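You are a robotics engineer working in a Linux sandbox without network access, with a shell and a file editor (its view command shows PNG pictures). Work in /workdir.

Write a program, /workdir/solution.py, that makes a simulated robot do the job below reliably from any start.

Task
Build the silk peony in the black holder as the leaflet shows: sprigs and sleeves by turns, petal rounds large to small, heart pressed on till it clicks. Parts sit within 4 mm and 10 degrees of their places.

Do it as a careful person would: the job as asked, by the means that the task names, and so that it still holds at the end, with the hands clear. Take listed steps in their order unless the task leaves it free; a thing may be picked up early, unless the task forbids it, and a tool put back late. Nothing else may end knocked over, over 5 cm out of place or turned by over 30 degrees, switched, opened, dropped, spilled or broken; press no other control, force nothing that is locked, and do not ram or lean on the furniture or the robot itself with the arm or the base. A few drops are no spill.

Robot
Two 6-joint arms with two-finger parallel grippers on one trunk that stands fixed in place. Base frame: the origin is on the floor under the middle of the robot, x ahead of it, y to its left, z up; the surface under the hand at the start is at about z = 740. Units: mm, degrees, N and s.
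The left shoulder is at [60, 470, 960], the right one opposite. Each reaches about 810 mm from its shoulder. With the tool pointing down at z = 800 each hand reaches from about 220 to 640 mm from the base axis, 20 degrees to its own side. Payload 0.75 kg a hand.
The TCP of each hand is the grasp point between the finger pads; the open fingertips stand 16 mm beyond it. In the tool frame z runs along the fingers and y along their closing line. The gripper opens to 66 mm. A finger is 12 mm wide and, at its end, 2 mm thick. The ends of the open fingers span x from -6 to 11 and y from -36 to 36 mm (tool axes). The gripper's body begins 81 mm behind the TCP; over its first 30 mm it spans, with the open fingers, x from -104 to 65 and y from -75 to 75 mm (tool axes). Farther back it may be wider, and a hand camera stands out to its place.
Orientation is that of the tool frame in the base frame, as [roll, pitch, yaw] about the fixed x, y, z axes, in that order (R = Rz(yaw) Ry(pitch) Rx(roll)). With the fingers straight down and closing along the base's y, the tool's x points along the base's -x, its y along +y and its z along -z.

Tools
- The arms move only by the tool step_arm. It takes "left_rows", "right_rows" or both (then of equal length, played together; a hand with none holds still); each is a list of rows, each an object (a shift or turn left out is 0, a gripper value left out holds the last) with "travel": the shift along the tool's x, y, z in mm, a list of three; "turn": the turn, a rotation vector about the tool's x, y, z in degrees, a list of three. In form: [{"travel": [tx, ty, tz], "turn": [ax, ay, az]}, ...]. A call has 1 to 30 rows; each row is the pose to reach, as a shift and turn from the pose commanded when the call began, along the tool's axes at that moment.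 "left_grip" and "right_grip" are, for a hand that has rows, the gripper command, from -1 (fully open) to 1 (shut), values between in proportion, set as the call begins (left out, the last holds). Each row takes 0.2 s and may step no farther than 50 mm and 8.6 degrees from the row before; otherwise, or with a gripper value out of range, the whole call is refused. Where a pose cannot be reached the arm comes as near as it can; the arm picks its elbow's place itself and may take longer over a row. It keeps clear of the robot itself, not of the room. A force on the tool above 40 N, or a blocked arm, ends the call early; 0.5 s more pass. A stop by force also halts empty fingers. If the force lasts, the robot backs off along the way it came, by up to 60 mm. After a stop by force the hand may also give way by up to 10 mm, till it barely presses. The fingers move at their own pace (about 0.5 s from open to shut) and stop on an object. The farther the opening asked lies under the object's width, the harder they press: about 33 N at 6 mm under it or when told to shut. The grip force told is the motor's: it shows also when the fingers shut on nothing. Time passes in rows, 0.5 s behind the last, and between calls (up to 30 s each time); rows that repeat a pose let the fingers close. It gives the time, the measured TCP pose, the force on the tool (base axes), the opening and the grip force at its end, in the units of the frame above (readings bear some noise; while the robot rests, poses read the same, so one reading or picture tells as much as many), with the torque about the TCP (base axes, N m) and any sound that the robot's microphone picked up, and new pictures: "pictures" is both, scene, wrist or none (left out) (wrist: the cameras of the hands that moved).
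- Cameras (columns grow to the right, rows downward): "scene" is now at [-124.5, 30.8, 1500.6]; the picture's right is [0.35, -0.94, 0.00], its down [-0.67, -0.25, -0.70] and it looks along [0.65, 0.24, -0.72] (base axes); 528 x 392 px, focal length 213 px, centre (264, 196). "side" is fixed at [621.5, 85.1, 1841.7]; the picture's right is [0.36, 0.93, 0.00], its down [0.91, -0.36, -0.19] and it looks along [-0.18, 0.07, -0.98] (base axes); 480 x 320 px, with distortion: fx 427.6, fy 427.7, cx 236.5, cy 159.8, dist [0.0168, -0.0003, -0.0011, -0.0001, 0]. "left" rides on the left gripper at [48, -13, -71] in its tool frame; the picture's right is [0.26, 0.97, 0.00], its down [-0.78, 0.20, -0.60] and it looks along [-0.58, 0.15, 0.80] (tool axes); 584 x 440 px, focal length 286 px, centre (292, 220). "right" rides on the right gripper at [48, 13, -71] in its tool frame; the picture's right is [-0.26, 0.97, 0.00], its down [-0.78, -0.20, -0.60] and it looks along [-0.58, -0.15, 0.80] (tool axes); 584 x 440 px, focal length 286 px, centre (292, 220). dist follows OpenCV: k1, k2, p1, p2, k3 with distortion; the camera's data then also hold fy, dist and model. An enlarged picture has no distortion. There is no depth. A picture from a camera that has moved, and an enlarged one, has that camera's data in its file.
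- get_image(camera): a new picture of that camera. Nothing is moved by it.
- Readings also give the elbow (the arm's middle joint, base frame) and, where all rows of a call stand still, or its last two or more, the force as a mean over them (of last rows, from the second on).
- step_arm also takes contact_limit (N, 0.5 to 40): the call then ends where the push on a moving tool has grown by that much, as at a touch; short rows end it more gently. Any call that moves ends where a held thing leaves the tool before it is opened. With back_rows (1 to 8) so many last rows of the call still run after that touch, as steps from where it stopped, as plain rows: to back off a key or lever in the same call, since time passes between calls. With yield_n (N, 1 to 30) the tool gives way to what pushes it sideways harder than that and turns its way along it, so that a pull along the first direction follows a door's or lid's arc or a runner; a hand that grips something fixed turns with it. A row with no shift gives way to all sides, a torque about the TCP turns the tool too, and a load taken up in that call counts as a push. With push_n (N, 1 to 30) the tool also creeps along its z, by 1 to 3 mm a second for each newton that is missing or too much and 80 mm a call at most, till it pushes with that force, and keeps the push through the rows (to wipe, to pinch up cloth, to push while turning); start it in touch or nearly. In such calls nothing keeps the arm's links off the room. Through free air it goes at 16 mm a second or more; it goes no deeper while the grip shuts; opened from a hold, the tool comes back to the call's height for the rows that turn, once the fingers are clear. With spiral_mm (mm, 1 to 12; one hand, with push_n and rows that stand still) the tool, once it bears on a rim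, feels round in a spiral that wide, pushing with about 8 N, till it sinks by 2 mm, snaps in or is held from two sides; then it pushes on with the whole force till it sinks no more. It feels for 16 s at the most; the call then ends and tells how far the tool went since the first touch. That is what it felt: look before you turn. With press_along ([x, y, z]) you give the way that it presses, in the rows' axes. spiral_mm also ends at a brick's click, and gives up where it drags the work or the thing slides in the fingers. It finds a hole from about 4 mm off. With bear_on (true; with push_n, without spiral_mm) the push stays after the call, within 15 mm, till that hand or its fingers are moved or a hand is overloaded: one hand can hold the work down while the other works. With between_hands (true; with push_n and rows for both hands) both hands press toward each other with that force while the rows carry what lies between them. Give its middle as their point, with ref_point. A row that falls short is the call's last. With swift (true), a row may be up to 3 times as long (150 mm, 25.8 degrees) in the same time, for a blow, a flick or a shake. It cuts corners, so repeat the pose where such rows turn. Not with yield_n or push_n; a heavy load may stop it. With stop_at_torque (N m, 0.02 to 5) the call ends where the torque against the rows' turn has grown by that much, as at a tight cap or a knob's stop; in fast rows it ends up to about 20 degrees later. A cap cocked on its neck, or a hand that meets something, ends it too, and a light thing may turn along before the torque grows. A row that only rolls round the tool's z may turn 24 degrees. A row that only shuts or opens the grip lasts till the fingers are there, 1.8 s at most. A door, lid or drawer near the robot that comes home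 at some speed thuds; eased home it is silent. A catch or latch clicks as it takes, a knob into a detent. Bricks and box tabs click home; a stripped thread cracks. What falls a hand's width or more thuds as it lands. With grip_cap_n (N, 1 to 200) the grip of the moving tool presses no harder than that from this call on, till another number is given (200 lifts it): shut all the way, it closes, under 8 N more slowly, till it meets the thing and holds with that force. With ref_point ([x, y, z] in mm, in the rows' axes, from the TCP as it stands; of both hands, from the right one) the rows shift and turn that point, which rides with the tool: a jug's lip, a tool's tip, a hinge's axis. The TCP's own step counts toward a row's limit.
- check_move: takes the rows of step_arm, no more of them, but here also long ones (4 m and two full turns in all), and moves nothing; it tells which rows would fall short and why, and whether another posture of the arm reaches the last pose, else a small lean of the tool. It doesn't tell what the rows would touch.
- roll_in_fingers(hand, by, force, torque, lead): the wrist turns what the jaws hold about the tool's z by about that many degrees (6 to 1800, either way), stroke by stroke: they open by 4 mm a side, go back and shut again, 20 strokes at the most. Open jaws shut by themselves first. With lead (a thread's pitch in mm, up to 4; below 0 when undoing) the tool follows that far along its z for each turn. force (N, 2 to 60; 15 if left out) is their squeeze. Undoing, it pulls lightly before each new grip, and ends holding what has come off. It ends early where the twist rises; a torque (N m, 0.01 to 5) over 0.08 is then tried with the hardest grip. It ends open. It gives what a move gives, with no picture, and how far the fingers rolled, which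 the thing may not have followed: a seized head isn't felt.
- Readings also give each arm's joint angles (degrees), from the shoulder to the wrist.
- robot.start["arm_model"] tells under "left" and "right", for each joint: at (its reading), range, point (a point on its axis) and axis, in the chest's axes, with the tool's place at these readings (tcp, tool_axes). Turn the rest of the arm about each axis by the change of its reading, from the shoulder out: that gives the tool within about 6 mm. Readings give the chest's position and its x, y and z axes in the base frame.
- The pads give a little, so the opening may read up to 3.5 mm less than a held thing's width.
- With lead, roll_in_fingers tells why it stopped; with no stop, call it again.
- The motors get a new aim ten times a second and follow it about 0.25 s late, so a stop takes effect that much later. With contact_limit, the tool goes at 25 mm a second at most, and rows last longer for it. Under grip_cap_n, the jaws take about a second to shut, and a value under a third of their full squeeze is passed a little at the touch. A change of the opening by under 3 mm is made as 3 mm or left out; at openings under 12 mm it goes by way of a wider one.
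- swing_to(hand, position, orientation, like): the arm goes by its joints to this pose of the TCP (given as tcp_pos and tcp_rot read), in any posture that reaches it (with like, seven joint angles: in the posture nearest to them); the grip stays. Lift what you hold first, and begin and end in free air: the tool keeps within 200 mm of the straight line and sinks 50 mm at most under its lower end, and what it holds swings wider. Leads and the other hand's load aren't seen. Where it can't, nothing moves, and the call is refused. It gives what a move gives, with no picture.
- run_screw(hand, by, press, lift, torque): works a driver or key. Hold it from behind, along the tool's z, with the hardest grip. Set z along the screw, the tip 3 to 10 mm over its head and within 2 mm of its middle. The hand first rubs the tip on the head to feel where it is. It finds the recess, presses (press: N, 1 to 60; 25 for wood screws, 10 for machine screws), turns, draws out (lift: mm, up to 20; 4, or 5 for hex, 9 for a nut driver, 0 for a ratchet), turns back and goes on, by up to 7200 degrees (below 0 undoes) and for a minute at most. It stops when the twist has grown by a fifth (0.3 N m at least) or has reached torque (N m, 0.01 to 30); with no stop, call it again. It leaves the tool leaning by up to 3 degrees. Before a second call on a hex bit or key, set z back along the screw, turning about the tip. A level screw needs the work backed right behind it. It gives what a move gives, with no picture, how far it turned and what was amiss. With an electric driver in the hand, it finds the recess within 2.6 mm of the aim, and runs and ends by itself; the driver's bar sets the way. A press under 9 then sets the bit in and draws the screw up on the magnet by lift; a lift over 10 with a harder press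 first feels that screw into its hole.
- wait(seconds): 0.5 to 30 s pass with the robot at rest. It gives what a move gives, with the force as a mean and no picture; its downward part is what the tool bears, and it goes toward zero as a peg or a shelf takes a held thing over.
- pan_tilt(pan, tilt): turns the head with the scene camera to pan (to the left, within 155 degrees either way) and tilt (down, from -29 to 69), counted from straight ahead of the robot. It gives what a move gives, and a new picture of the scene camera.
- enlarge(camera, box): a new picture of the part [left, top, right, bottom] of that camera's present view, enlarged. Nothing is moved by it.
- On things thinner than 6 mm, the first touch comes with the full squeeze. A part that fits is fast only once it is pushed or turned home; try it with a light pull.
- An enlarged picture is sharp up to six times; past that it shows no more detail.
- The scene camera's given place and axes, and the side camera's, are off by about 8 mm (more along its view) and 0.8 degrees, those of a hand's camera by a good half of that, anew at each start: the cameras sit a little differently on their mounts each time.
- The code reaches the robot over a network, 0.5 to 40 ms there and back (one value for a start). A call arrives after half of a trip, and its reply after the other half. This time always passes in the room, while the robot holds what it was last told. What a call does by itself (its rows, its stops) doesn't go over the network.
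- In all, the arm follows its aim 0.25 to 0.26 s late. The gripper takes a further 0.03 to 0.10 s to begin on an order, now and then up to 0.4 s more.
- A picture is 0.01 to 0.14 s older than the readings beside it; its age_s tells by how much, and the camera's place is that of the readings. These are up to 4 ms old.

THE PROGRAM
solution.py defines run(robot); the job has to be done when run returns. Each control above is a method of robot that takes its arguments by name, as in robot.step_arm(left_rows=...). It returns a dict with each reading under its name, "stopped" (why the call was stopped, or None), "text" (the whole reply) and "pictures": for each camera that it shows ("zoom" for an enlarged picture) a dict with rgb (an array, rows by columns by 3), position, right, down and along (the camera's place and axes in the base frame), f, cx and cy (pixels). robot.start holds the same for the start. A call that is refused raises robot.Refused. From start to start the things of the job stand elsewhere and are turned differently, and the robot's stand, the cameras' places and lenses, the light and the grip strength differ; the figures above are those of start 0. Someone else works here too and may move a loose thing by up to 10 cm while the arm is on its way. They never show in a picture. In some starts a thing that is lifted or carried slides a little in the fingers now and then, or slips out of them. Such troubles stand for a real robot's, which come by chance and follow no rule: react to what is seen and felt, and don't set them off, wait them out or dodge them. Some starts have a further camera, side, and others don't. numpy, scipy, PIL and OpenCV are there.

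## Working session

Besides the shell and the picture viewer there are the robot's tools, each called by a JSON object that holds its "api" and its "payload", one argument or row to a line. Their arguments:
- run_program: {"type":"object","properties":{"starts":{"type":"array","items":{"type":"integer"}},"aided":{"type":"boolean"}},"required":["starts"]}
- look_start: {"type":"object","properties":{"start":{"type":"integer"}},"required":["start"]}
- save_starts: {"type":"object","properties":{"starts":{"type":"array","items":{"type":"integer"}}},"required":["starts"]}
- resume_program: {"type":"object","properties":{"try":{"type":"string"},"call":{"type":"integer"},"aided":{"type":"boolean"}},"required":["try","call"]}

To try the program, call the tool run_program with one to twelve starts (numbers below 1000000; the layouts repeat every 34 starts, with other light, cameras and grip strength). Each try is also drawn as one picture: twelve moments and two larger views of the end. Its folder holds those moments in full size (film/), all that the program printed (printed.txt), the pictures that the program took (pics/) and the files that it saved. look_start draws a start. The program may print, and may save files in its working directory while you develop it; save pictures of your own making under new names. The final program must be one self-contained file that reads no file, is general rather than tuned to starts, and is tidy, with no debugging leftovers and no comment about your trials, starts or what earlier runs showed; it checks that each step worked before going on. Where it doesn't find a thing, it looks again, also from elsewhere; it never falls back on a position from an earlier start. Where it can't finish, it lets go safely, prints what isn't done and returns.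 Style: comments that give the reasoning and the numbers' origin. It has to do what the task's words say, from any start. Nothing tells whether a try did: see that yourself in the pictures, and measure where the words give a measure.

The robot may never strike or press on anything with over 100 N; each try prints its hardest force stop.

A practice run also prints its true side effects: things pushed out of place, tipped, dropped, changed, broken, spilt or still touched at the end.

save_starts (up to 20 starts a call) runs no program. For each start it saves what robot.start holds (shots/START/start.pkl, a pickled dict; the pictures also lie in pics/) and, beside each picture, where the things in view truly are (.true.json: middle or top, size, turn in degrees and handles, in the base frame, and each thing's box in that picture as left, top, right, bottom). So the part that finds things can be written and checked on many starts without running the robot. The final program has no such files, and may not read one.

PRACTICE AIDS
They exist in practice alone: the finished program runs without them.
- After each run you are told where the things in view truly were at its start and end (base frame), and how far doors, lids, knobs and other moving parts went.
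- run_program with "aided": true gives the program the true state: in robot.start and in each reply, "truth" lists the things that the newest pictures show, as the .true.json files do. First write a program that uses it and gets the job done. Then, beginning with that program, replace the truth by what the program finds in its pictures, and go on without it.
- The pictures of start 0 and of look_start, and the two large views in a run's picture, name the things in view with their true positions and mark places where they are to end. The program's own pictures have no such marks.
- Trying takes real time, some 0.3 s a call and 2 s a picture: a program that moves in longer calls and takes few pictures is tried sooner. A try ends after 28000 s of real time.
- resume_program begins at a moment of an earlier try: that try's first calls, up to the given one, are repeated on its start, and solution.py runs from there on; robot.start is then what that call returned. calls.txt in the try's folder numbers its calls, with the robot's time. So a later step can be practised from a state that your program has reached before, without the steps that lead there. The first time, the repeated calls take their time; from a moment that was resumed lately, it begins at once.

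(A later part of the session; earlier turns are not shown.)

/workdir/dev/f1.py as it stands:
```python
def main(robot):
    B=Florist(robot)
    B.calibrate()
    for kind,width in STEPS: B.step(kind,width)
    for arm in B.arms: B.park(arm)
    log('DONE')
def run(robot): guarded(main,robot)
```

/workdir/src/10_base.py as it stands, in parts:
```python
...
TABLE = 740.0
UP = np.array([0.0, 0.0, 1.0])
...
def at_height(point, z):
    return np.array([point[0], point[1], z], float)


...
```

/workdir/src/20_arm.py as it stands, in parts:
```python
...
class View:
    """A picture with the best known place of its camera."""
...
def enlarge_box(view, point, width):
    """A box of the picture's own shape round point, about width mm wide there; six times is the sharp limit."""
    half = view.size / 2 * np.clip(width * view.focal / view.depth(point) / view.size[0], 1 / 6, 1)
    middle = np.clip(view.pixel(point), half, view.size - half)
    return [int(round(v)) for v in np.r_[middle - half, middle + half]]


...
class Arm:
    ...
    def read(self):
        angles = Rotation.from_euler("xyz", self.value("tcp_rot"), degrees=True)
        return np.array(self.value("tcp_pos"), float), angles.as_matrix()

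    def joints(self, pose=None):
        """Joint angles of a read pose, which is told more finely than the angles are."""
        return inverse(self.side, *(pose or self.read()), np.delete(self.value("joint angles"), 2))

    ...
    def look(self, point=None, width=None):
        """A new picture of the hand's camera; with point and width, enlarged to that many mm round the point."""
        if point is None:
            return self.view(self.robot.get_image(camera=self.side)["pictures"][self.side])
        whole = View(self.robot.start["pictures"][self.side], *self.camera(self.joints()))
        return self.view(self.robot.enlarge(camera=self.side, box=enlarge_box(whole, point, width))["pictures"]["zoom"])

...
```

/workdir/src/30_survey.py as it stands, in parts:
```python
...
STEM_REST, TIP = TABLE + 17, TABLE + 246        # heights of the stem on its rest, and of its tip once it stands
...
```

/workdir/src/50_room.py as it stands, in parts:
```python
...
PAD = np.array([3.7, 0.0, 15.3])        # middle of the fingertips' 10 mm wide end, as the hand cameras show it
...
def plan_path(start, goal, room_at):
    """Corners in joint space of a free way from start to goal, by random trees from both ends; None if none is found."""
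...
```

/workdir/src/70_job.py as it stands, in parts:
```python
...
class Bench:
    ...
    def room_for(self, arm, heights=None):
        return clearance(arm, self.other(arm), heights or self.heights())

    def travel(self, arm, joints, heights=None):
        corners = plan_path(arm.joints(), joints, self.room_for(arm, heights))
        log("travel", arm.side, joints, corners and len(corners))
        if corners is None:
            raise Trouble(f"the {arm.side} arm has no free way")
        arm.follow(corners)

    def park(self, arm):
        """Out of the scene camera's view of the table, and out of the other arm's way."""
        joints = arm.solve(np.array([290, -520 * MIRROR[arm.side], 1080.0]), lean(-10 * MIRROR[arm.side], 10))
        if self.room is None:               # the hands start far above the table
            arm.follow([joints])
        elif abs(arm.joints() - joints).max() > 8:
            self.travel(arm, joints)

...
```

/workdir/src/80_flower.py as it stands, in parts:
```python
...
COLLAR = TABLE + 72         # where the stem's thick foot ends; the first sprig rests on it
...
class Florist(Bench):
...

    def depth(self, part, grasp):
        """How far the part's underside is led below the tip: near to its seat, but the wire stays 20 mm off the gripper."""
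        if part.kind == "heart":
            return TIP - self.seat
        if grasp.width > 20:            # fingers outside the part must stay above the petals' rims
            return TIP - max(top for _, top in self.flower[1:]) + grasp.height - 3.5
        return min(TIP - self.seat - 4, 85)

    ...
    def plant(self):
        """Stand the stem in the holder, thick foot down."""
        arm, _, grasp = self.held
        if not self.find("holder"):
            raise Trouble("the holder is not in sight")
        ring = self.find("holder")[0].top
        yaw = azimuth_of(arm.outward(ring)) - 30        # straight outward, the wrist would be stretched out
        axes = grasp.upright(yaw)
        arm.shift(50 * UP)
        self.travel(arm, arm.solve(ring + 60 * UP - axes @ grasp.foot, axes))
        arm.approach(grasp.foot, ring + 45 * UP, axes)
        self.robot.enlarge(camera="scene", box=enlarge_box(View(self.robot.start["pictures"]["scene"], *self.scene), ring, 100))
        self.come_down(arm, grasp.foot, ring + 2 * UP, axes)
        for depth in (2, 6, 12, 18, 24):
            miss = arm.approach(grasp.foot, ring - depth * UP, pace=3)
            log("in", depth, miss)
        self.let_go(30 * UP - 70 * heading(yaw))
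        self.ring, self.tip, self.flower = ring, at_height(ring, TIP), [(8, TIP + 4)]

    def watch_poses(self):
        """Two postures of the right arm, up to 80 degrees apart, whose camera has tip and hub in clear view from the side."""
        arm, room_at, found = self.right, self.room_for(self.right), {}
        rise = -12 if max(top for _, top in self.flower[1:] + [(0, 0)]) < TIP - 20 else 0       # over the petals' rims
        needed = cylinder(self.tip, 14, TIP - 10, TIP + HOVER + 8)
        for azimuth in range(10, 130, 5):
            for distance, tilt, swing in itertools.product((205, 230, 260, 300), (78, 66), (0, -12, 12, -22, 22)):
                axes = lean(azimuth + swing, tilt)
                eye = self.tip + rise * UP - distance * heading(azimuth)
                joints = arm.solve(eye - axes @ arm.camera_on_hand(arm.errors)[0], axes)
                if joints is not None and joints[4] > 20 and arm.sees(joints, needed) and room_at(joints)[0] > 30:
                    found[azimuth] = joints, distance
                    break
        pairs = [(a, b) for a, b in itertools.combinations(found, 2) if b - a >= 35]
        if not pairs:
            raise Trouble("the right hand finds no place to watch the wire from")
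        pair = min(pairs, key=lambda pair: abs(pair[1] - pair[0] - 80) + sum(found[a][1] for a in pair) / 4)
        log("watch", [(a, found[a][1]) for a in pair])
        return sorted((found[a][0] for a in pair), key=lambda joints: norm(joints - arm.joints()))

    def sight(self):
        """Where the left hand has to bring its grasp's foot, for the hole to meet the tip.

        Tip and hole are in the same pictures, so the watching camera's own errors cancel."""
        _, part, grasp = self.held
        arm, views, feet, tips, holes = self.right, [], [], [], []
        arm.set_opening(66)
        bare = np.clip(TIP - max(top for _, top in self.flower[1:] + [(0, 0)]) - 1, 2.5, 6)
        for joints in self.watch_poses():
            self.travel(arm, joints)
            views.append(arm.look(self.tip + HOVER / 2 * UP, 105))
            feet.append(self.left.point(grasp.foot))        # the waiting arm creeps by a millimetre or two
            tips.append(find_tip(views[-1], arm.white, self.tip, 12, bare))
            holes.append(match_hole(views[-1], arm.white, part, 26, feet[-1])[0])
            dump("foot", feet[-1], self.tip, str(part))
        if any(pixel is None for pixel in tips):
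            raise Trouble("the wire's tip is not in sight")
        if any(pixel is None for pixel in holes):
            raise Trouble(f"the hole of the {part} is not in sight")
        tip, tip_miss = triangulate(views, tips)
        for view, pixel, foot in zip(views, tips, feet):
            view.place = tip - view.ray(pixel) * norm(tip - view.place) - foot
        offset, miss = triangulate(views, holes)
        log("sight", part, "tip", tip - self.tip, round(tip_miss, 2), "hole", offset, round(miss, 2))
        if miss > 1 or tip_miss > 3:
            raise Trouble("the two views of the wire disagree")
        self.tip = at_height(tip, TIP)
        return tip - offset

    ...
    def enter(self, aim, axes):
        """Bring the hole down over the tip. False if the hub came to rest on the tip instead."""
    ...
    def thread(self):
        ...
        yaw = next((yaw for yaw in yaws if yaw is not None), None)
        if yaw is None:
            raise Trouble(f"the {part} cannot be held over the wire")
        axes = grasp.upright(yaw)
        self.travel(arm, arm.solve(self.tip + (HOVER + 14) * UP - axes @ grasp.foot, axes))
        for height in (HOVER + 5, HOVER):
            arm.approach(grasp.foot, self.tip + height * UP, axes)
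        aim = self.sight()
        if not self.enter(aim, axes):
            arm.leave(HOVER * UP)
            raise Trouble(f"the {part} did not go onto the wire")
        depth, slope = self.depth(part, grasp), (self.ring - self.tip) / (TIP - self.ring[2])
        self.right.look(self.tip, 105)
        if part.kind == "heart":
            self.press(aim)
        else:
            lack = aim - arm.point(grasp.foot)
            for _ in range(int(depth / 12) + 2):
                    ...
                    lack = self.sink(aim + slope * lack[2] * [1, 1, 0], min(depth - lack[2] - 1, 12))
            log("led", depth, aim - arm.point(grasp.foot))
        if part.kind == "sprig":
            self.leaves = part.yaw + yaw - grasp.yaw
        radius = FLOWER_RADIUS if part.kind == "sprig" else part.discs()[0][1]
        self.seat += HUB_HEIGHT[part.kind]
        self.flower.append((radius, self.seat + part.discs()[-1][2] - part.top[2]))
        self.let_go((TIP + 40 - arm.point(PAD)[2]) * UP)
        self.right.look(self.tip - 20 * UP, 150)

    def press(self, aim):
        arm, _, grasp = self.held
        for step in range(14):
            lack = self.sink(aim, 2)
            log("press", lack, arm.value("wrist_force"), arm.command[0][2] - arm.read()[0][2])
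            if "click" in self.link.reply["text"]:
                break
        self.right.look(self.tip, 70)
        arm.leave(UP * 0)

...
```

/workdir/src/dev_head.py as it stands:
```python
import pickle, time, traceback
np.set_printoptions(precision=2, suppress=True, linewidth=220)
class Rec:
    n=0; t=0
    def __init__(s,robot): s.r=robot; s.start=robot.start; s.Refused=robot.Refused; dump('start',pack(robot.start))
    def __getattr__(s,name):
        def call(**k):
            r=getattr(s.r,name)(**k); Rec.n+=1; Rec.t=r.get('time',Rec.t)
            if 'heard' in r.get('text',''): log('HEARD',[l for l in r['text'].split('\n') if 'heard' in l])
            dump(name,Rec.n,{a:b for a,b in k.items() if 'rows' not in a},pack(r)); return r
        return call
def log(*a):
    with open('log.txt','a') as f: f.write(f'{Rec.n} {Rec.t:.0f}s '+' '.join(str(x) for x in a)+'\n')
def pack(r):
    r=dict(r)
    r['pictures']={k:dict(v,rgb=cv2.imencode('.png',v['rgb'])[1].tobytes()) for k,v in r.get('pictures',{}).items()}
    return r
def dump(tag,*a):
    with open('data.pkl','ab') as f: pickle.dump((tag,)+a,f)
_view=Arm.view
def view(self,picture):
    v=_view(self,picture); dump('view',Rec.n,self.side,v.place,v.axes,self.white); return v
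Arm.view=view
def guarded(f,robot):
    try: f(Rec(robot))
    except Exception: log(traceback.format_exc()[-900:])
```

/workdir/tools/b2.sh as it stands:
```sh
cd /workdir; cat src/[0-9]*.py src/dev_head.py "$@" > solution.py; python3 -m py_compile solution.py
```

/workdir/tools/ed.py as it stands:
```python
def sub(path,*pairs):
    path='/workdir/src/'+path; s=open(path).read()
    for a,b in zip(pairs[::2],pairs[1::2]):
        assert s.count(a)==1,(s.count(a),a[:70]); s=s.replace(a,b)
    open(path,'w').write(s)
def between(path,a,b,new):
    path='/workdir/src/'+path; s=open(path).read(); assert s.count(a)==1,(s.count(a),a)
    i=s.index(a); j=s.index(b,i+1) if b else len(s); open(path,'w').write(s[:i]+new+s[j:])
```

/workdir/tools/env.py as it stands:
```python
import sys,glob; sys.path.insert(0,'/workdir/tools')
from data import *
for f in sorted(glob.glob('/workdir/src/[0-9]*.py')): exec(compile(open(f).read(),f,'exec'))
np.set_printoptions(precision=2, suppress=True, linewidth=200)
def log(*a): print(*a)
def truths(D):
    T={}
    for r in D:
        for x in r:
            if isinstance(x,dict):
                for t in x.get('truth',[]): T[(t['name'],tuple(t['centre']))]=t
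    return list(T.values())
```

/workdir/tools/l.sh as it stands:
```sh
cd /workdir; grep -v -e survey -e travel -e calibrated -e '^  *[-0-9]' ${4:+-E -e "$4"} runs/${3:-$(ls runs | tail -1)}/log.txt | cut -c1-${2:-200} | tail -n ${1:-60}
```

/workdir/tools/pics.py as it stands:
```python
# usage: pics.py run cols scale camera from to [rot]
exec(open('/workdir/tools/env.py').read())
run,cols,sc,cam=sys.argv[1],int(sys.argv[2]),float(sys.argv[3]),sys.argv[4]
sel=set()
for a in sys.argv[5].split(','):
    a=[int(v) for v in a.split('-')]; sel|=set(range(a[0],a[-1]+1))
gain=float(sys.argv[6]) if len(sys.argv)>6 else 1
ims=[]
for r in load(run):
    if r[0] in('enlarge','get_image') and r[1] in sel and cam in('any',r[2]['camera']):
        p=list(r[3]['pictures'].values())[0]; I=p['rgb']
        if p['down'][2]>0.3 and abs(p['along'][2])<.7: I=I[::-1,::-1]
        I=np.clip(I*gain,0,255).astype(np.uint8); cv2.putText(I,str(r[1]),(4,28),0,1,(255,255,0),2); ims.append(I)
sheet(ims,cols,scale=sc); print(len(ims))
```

View /workdir/view/a.png

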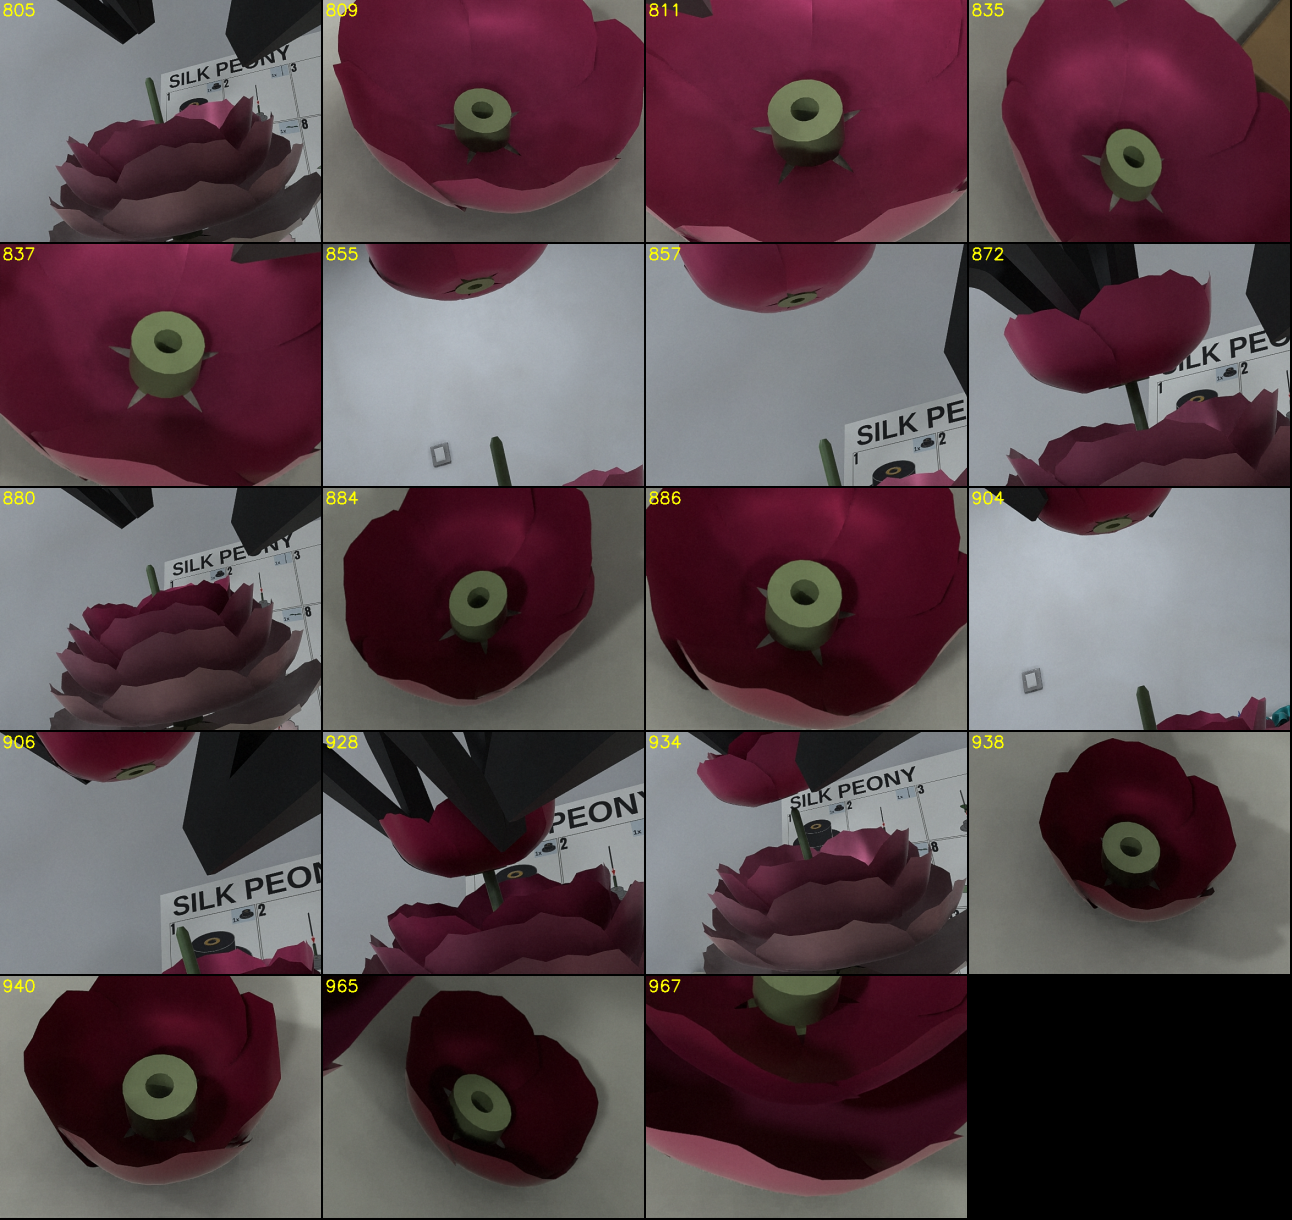

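```bash
cd /workdir && cat > /tmp/e.py <<'EOF'
exec(open('/workdir/tools/ed.py').read())
sub('80_flower.py',
'''        if grasp.width > 20:            # fingers outside the part must stay above the petals' rims
            return TIP - max(top for _, top in self.flower[1:]) + grasp.height - 3.5
''','''        if grasp.width > 20:            # fingers outside the part would wedge in the cup below as they open: 8 mm above its rim
            return max(TIP - self.rims() + (PAD - grasp.foot) @ grasp.up - 8, 9)
''',
'''    def depth(self, part, grasp):''','''    def rims(self):
        """Height of the highest part on the wire."""
        return max([top for _, top in self.flower[1:]], default=COLLAR)

    def depth(self, part, grasp):''',
'''max(top for _, top in self.flower[1:] + [(0, 0)]) < TIP - 20''','''self.rims() < TIP - 20''',
'''TIP - max(top for _, top in self.flower[1:] + [(0, 0)]) - 1''','''TIP - self.rims() - 1''',
'''        if not self.enter(aim, axes):
''','''        if not self.enter(aim, axes) and part.kind != "heart":
''',
'''        self.right.look(self.tip - 20 * UP, 150)
''','''        self.right.look(self.tip - 20 * UP, 150)
        self.left.look(self.tip - 20 * UP, 150)
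        self.portrait()

    def portrait(self):
        for arm in self.arms:
            self.park(arm)
        box = enlarge_box(View(self.robot.start["pictures"]["scene"], *self.scene), at_height(self.ring, TABLE + 150), 300)
        dump("portrait", Rec.n + 1, self.scene, self.white, self.tip, self.ring, self.seat)
        return View(self.robot.enlarge(camera="scene", box=box)["pictures"]["zoom"], *self.scene)
''',
'''[(8, TIP + 4)]
''','''[(8, TIP + 4)]
        self.portrait()
''',
'''            if "click" in self.link.reply["text"]:
                break
        self.right.look(self.tip, 70)
''','''            if step % 3 == 0:
                self.right.look(self.tip, 70)
            if "click" in self.link.reply["text"]:
                break
        self.right.look(self.tip, 70)
''')
sub('70_job.py','''        corners = plan_path(arm.joints(), joints, self.room_for(arm, heights))
''','''        corners = None if joints is None else plan_path(arm.joints(), joints, self.room_for(arm, heights))
''')
EOF
python3 /tmp/e.py && sh tools/b2.sh dev/f1.py
```

```text
(no output)
```

{"api": "run_program", "payload": {
  "starts": [5,7,11,4]
}}

```text
start 5: the program ran to its end; ended at 1592 s after 1228 calls; force stops 0; side effects: none; picture: runs/039_start5/film.png
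truly, at the start (base frame, mm): stem holder middle [493.0, 100.0, 760.0], turned 69.0 degrees; flower stem middle [302.0, 209.0, 757.0], turned 179.0 degrees; leaf sprig middle [394.0, -190.0, 746.0], turned -90.0 degrees; stem sleeve middle [325.0, 62.0, 751.0], turned 164.0 degrees; leaf sprig middle [450.0, -192.0, 746.0], turned -94.0 degrees; stem sleeve middle [284.0, -46.0, 751.0], turned -44.0 degrees; leaf sprig middle [594.0, -199.0, 746.0], turned -70.0 degrees; stem sleeve middle [274.0, -251.0, 751.0], turned -12.0 degrees; calyx middle [419.0, -311.0, 746.0], turned -42.0 degrees; petal round middle [713.0, 428.0, 747.0], turned 82.0 degrees; petal round middle [428.0, 322.0, 751.0], turned -49.0 degrees; petal round middle [446.0, 511.0, 754.0], turned 47.0 degrees; petal round middle [590.0, 253.0, 754.0], turned -70.0 degrees; petal round middle [577.0, -48.0, 753.0], turned -75.0 degrees; petal round middle [399.0, -36.0, 752.0], turned -4.0 degrees; petal round middle [471.0, -62.0, 750.0], turned 115.0 degrees
truly, at the end (base frame, mm): stem holder middle [493.0, 100.0, 760.0], turned 69.0 degrees; flower stem middle [490.0, 102.0, 868.0], turned -80.0 degrees; leaf sprig middle [492.0, 101.0, 818.0], turned -88.0 degrees; stem sleeve middle [492.0, 101.0, 832.0], turned 178.0 degrees; leaf sprig middle [491.0, 103.0, 849.0], turned 144.0 degrees; stem sleeve middle [490.0, 103.0, 863.0], turned -4.0 degrees; leaf sprig middle [490.0, 102.0, 879.0], turned -156.0 degrees; stem sleeve middle [490.0, 102.0, 893.0], turned -13.0 degrees; calyx middle [489.0, 104.0, 910.0], turned -33.0 degrees; petal round middle [488.0, 104.0, 923.0], turned 44.0 degrees; petal round middle [488.0, 104.0, 935.0], turned -36.0 degrees; petal round middle [488.0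, 105.0, 945.0], turned 31.0 degrees; petal round middle [488.0, 104.0, 953.0], turned -87.0 degrees; petal round middle [488.0, 105.0, 959.0], turned -61.0 degrees; petal round middle [487.0, 105.0, 965.0], turned -3.0 degrees; petal round middle [272.0, 522.0, 750.0], turned -165.0 degrees

start 7: the program ran to its end; ended at 564 s after 446 calls; force stops 0; side effects: none; picture: runs/039_start7/film.png
truly, at the start (base frame, mm): stem holder middle [442.0, 44.0, 760.0], turned 5.0 degrees; flower stem middle [298.0, 63.0, 757.0], turned 178.0 degrees; leaf sprig middle [399.0, -318.0, 746.0], turned -86.0 degrees; stem sleeve middle [367.0, -58.0, 751.0], turned 52.0 degrees; leaf sprig middle [464.0, -329.0, 746.0], turned -92.0 degrees; stem sleeve middle [263.0, -137.0, 751.0], turned 54.0 degrees; leaf sprig middle [557.0, -301.0, 746.0], turned -107.0 degrees; stem sleeve middle [307.0, -401.0, 751.0], turned 155.0 degrees; calyx middle [488.0, -188.0, 746.0], turned -152.0 degrees; petal round middle [645.0, 329.0, 747.0], turned 90.0 degrees; petal round middle [413.0, 195.0, 751.0], turned -65.0 degrees; petal round middle [372.0, 359.0, 754.0], turned -57.0 degrees; petal round middle [600.0, 58.0, 754.0], turned -7.0 degrees; petal round middle [588.0, -58.0, 753.0], turned 32.0 degrees; petal round middle [386.0, -135.0, 752.0], turned 17.0 degrees; petal round middle [478.0, -68.0, 750.0], turned 67.0 degrees
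truly, at the end (base frame, mm): stem holder middle [442.0, 44.0, 760.0], turned 5.0 degrees; flower stem middle [442.0, 44.0, 868.0], turned -89.0 degrees; leaf sprig middle [442.0, 44.0, 818.0], turned 71.0 degrees; stem sleeve middle [442.0, 44.0, 832.0], turned 64.0 degrees; leaf sprig middle [442.0, 44.0, 849.0], turned -41.0 degrees; stem sleeve middle [442.0, 44.0, 863.0], turned 93.0 degrees; leaf sprig middle [557.0, -301.0, 746.0], turned -107.0 degrees; stem sleeve middle [307.0, -401.0, 751.0], turned 155.0 degrees; calyx middle [488.0, -188.0, 746.0], turned -152.0 degrees; petal round middle [645.0, 329.0, 747.0], turned 90.0 degrees; petal round middle [413.0, 195.0, 751.0], turned -65.0 degrees; petal round middle [372.0, 359.0, 754.0], turned -57.0 degrees; petal round middle [600.0, 58.0, 754.0], turned -7.0 degrees; petal round middle [588.0, -58.0, 753.0], turned 32.0 degrees; petal round middle [386.0, -135.0, 752.0], turned 17.0 degrees; petal round middle [478.0, -68.0, 750.0], turned 67.0 degrees

start 11: the program ran to its end; ended at 282 s after 218 calls; force stops 0; side effects: none; picture: runs/039_start11/film.png
truly, at the start (base frame, mm): stem holder middle [455.0, 14.0, 760.0], turned 0.0 degrees; flower stem middle [297.0, 137.0, 757.0], turned -178.0 degrees; leaf sprig middle [393.0, -245.0, 746.0], turned -90.0 degrees; stem sleeve middle [441.0, 87.0, 751.0], turned 168.0 degrees; leaf sprig middle [459.0, -280.0, 746.0], turned -95.0 degrees; stem sleeve middle [355.0, -180.0, 751.0], turned -14.0 degrees; leaf sprig middle [577.0, -277.0, 746.0], turned 126.0 degrees; stem sleeve middle [269.0, -360.0, 751.0], turned 133.0 degrees; calyx middle [361.0, -351.0, 746.0], turned 104.0 degrees; petal round middle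 [589.0, 400.0, 747.0], turned -179.0 degrees; petal round middle [433.0, 197.0, 751.0], turned 25.0 degrees; petal round middle [389.0, 363.0, 754.0], turned -115.0 degrees; petal round middle [614.0, 264.0, 754.0], turned 22.0 degrees; petal round middle [574.0, -20.0, 753.0], turned -85.0 degrees; petal round middle [414.0, -110.0, 752.0], turned -134.0 degrees; petal round middle [529.0, -118.0, 750.0], turned 33.0 degrees
truly, at the end (base frame, mm): stem holder middle [455.0, 14.0, 760.0], turned 0.0 degrees; flower stem middle [455.0, 14.0, 868.0], turned -89.0 degrees; leaf sprig middle [455.0, 13.0, 818.0], turned -110.0 degrees; stem sleeve middle [441.0, 87.0, 751.0], turned 168.0 degrees; leaf sprig middle [459.0, -280.0, 746.0], turned -95.0 degrees; stem sleeve middle [355.0, -180.0, 751.0], turned -14.0 degrees; leaf sprig middle [577.0, -277.0, 746.0], turned 126.0 degrees; stem sleeve middle [269.0, -360.0, 751.0], turned 133.0 degrees; calyx middle [361.0, -351.0, 746.0], turned 104.0 degrees; petal round middle [589.0, 400.0, 747.0], turned -179.0 degrees; petal round middle [433.0, 197.0, 751.0], turned 25.0 degrees; petal round middle [389.0, 363.0, 754.0], turned -115.0 degrees; petal round middle [614.0, 264.0, 754.0], turned 22.0 degrees; petal round middle [574.0, -20.0, 753.0], turned -85.0 degrees; petal round middle [414.0, -110.0, 752.0], turned -134.0 degrees; petal round middle [529.0, -118.0, 750.0], turned 33.0 degrees

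start 4: the program ran to its end; ended at 185 s after 136 calls; force stops 0; side effects: none; picture: runs/039_start4/film.png
truly, at the start (base frame, mm): stem holder middle [424.0, 68.0, 760.0], turned 2.0 degrees; flower stem middle [297.0, 224.0, 757.0], turned 177.0 degrees; leaf sprig middle [386.0, -178.0, 746.0], turned -93.0 degrees; stem sleeve middle [320.0, 81.0, 751.0], turned 26.0 degrees; leaf sprig middle [456.0, -165.0, 746.0], turned -102.0 degrees; stem sleeve middle [264.0, -45.0, 751.0], turned 112.0 degrees; leaf sprig middle [564.0, -180.0, 746.0], turned -120.0 degrees; stem sleeve middle [343.0, -292.0, 751.0], turned 167.0 degrees; calyx middle [515.0, -287.0, 746.0], turned 101.0 degrees; petal round middle [541.0, 423.0, 747.0], turned 75.0 degrees; petal round middle [440.0, 230.0, 751.0], turned -157.0 degrees; petal round middle [351.0, 449.0, 754.0], turned 124.0 degrees; petal round middle [604.0, 208.0, 754.0], turned 1.0 degrees; petal round middle [572.0, -31.0, 753.0], turned -76.0 degrees; petal round middle [393.0, -40.0, 752.0], turned 35.0 degrees; petal round middle [537.0, 58.0, 750.0], turned 43.0 degrees
truly, at the end (base frame, mm): stem holder middle [424.0, 68.0, 760.0], turned 2.0 degrees; flower stem middle [277.0, 30.0, 745.0], turned -81.0 degrees; leaf sprig middle [386.0, -178.0, 746.0], turned -93.0 degrees; stem sleeve middle [320.0, 81.0, 751.0], turned 26.0 degrees; leaf sprig middle [456.0, -165.0, 746.0], turned -102.0 degrees; stem sleeve middle [264.0, -45.0, 751.0], turned 112.0 degrees; leaf sprig middle [564.0, -180.0, 746.0], turned -120.0 degrees; stem sleeve middle [343.0, -292.0, 751.0], turned 167.0 degrees; calyx middle [515.0, -287.0, 746.0], turned 101.0 degrees; petal round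 middle [541.0, 423.0, 747.0], turned 75.0 degrees; petal round middle [440.0, 230.0, 751.0], turned -157.0 degrees; petal round middle [351.0, 449.0, 754.0], turned 124.0 degrees; petal round middle [604.0, 208.0, 754.0], turned 1.0 degrees; petal round middle [572.0, -31.0, 753.0], turned -76.0 degrees; petal round middle [393.0, -40.0, 752.0], turned 35.0 degrees; petal round middle [537.0, 58.0, 750.0], turned 43.0 degrees
```

```bash
cd /workdir; for s in 4 11 7; do echo == $s; sh tools/l.sh 22 190 039_start$s 'enter|watch'; done; echo == 5;  sh tools/l.sh 40 190 039_start5 'enter|watch'
```

```text
== 4
101 159s in 18 [ -5.54   8.66 -17.95]
102 161s in 24 [ -7.84  11.82 -22.16]
106 169s TROUBLE the sprig cannot be reached
116 173s TROUBLE the sprig cannot be reached
126 179s TROUBLE the sprig cannot be reached
136 185s TROUBLE the sprig cannot be reached
136 185s Traceback (most recent call last):
  File "solution.py", line 1453, in guarded
    try: f(Rec(robot))
         ~^^^^^^^^^^^^
  File "solution.py", line 1458, in main
    for kind,width in STEPS: B.step(kind,width)
                             ~~~~~~^^^^^^^^^^^^
  File "solution.py", line 1426, in step
    raise last
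  File "solution.py", line 1421, in step
    self.fetch(kind, width)
    ~~~~~~~~~~^^^^^^^^^^^^^
  File "solution.py", line 1250, in fetch
    raise Trouble(f"the {part} cannot be reached")
<run_path>.Trouble: the sprig cannot be reached

== 11
181 257s led 85 [ 0.1   0.22 82.51]
182 258s HEARD ['heard: thud']
188 271s TROUBLE the sleeve cannot be reached
198 273s TROUBLE the sleeve cannot be reached
208 278s TROUBLE the sleeve cannot be reached
218 282s TROUBLE the sleeve cannot be reached
218 282s Traceback (most recent call last):
  File "solution.py", line 1453, in guarded
    try: f(Rec(robot))
         ~^^^^^^^^^^^^
  File "solution.py", line 1458, in main
    for kind,width in STEPS: B.step(kind,width)
                             ~~~~~~^^^^^^^^^^^^
  File "solution.py", line 1426, in step
    raise last
  File "solution.py", line 1421, in step
    self.fetch(kind, width)
    ~~~~~~~~~~^^^^^^^^^^^^^
  File "solution.py", line 1250, in fetch
    raise Trouble(f"the {part} cannot be reached")
<run_path>.Trouble: the sleeve cannot be reached

== 7
396 526s above 6 [-0.28 -0.21 -2.05]
409 540s led 85 [-0.56  0.49 84.16]
416 553s TROUBLE the sprig cannot be reached
426 555s TROUBLE the sprig cannot be reached
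436 559s TROUBLE the sprig cannot be reached
446 564s TROUBLE the sprig cannot be reached
446 564s Traceback (most recent call last):
  File "solution.py", line 1453, in guarded
    try: f(Rec(robot))
         ~^^^^^^^^^^^^
  File "solution.py", line 1458, in main
    for kind,width in STEPS: B.step(kind,width)
                             ~~~~~~^^^^^^^^^^^^
  File "solution.py", line 1426, in step
    raise last
  File "solution.py", line 1421, in step
    self.fetch(kind, width)
    ~~~~~~~~~~^^^^^^^^^^^^^
  File "solution.py", line 1250, in fetch
    raise Trouble(f"the {part} cannot be reached")
<run_path>.Trouble: the sprig cannot be reached

== 5
1053 1375s down [-0.02 -1.59  1.89] [-0.03  0.09  0.09] [3.3 4.3 3.3 3.1 3.6 4.7 3.7 2.1 2.2 1.8]
1054 1376s gripped 42 mm petal round 39.7 -26.64597424848322 24 [-0.41 -0.   -0.91] [ 7.99 -0.   23.41]
1063 1395s sight 42 mm petal round tip [ 0.07  0.25 -0.06] 0.57 hole [ 0.51 -0.41  1.16] 0.15
1069 1400s above 0 [-0.04 -0.36 -2.66]
1075 1404s led 13.652726162655458 [ 0.68 -0.26 12.94]
1082 1416s relocate stamen right [372.  -4. 747.] 93.8265877143104
1087 1425s outline stamen [ 293.02 -318.96  747.97] [-0.02 -0.02  1.  ] 0.10397321430605788
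1087 1425s inspect stamen [ 293.02 -318.96  747.97] [ 2.67 -3.32  0.97] 0.10397321430605788
1097 1434s down [0.49 0.02 1.2 ] [ 0.91 -1.07 -0.26] [4.5 5.8 6.2 6.1 5.3 3.4 2.9 2.5 0.9 0.3]
1098 1435s gripped stamen 21.1 78.8265877143104 18 [-0.32 -0.   -0.95] [ 4.91 -0.   21.33]
1110 1449s down [0.53 0.94 4.23] [ 0.39 -0.   -0.18] [4.1 4.4 3.9 4.1 4.8 4.6 3.3 2.6 3.6 1.1]
1118 1465s outline stamen [372.3   -8.76 747.41] [-0.02  0.01  1.  ] 0.13350254776576212
1118 1465s inspect stamen [372.3   -8.76 747.41] [ 0.3  -4.76  0.41] 0.13350254776576212
1128 1474s down [-0.65 -0.    4.03] [-0.67 -0.14 -0.1 ] [3.5 4.3 3.2 4.3 3.1 4.9 3.4 3.4 3.4 2.6]
1129 1476s gripped stamen 17.3 -26.64597424848322 24 [-0.41 -0.   -0.91] [ 7.2   0.   18.18]
1138 1494s sight stamen tip [-0.   -0.03 -0.28] 0.48 hole [-2.1   1.68  1.92] 0.08
1148 1504s above 4 [-0.12 -0.38 -1.  ]
1152 1506s led 9 [0.16 0.58 7.1 ]
1160 1520s HEARD ['heard: thud']
1165 1530s outline heart [ 348.11 -145.67  755.19] [-0.03  0.04  1.  ] 0.19366711111395687
1165 1530s inspect heart [ 348.11 -145.67  755.19] [-0.    0.66 -0.81] 0.19366711111395687
1175 1538s down [0.43 0.62 4.35] [-0.01 -0.09  0.02] [3.  3.2 3.3 3.7 3.5 4.2 4.1 2.3 2.7 1.8]
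1176 1539s gripped heart 14.7 -64.9459533835607 30 [-0.5   0.   -0.87] [ 8.26  0.   20.56]
1185 1556s sight heart tip [ 0.07 -0.34  0.04] 0.48 hole [ 1.06 -1.17 -0.17] 0.24
1195 1566s above 4 [ 0.31  0.07 -2.95]
1201 1570s press [0.03 0.17 5.39] [6.8, -5.5, 4.5] 0.43326578532025906
1203 1570s press [-0.24  0.1   5.87] [6.1, -5.4, 4.3] -1.066734214679741
1204 1571s press [-0.47  0.32  6.65] [5.2, -4.5, 4.7] -2.2667342146796727
1205 1572s press [-1.72  1.21  6.89] [9.9, -9.5, 9.9] -3.966734214679718
1207 1572s press [-0.02 -0.07  6.85] [9.9, -8.3, 10.1] -5.966734214679718
1208 1573s press [-0.5   0.15  6.84] [9.1, -7.5, 10.5] -7.966734214679718
1209 1574s press [ 0.13 -0.53  6.91] [9.2, -8.2, 10.7] -9.866734214679695
1211 1574s press [-0.25 -0.08  6.97] [10.1, -7.2, 12.1] -11.766734214679673
1212 1575s press [-0.81  0.26  6.94] [7.9, -7.9, 12.5] -13.766734214679673
1213 1576s press [-0.81  0.2   7.1 ] [8.9, -8.2, 14.4] -15.566734214679741
1215 1577s press [-0.26 -0.26  7.17] [8.1, -6.9, 14.5] -17.466734214679718
1216 1577s press [-0.62 -0.13  7.14] [8.6, -7.7, 15.9] -19.466734214679718
1217 1578s press [-0.48  0.1   7.22] [8.9, -6.9, 16.6] -21.366734214679695
1219 1579s press [-0.33  0.83  7.4 ] [8.9, -7.4, 16.4] -23.166734214679764
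1228 1592s DONE
```

```bash
cd /workdir && python3 tools/pics.py 039_start5 5 0.45 any 1060-1230
```

```text
30
```

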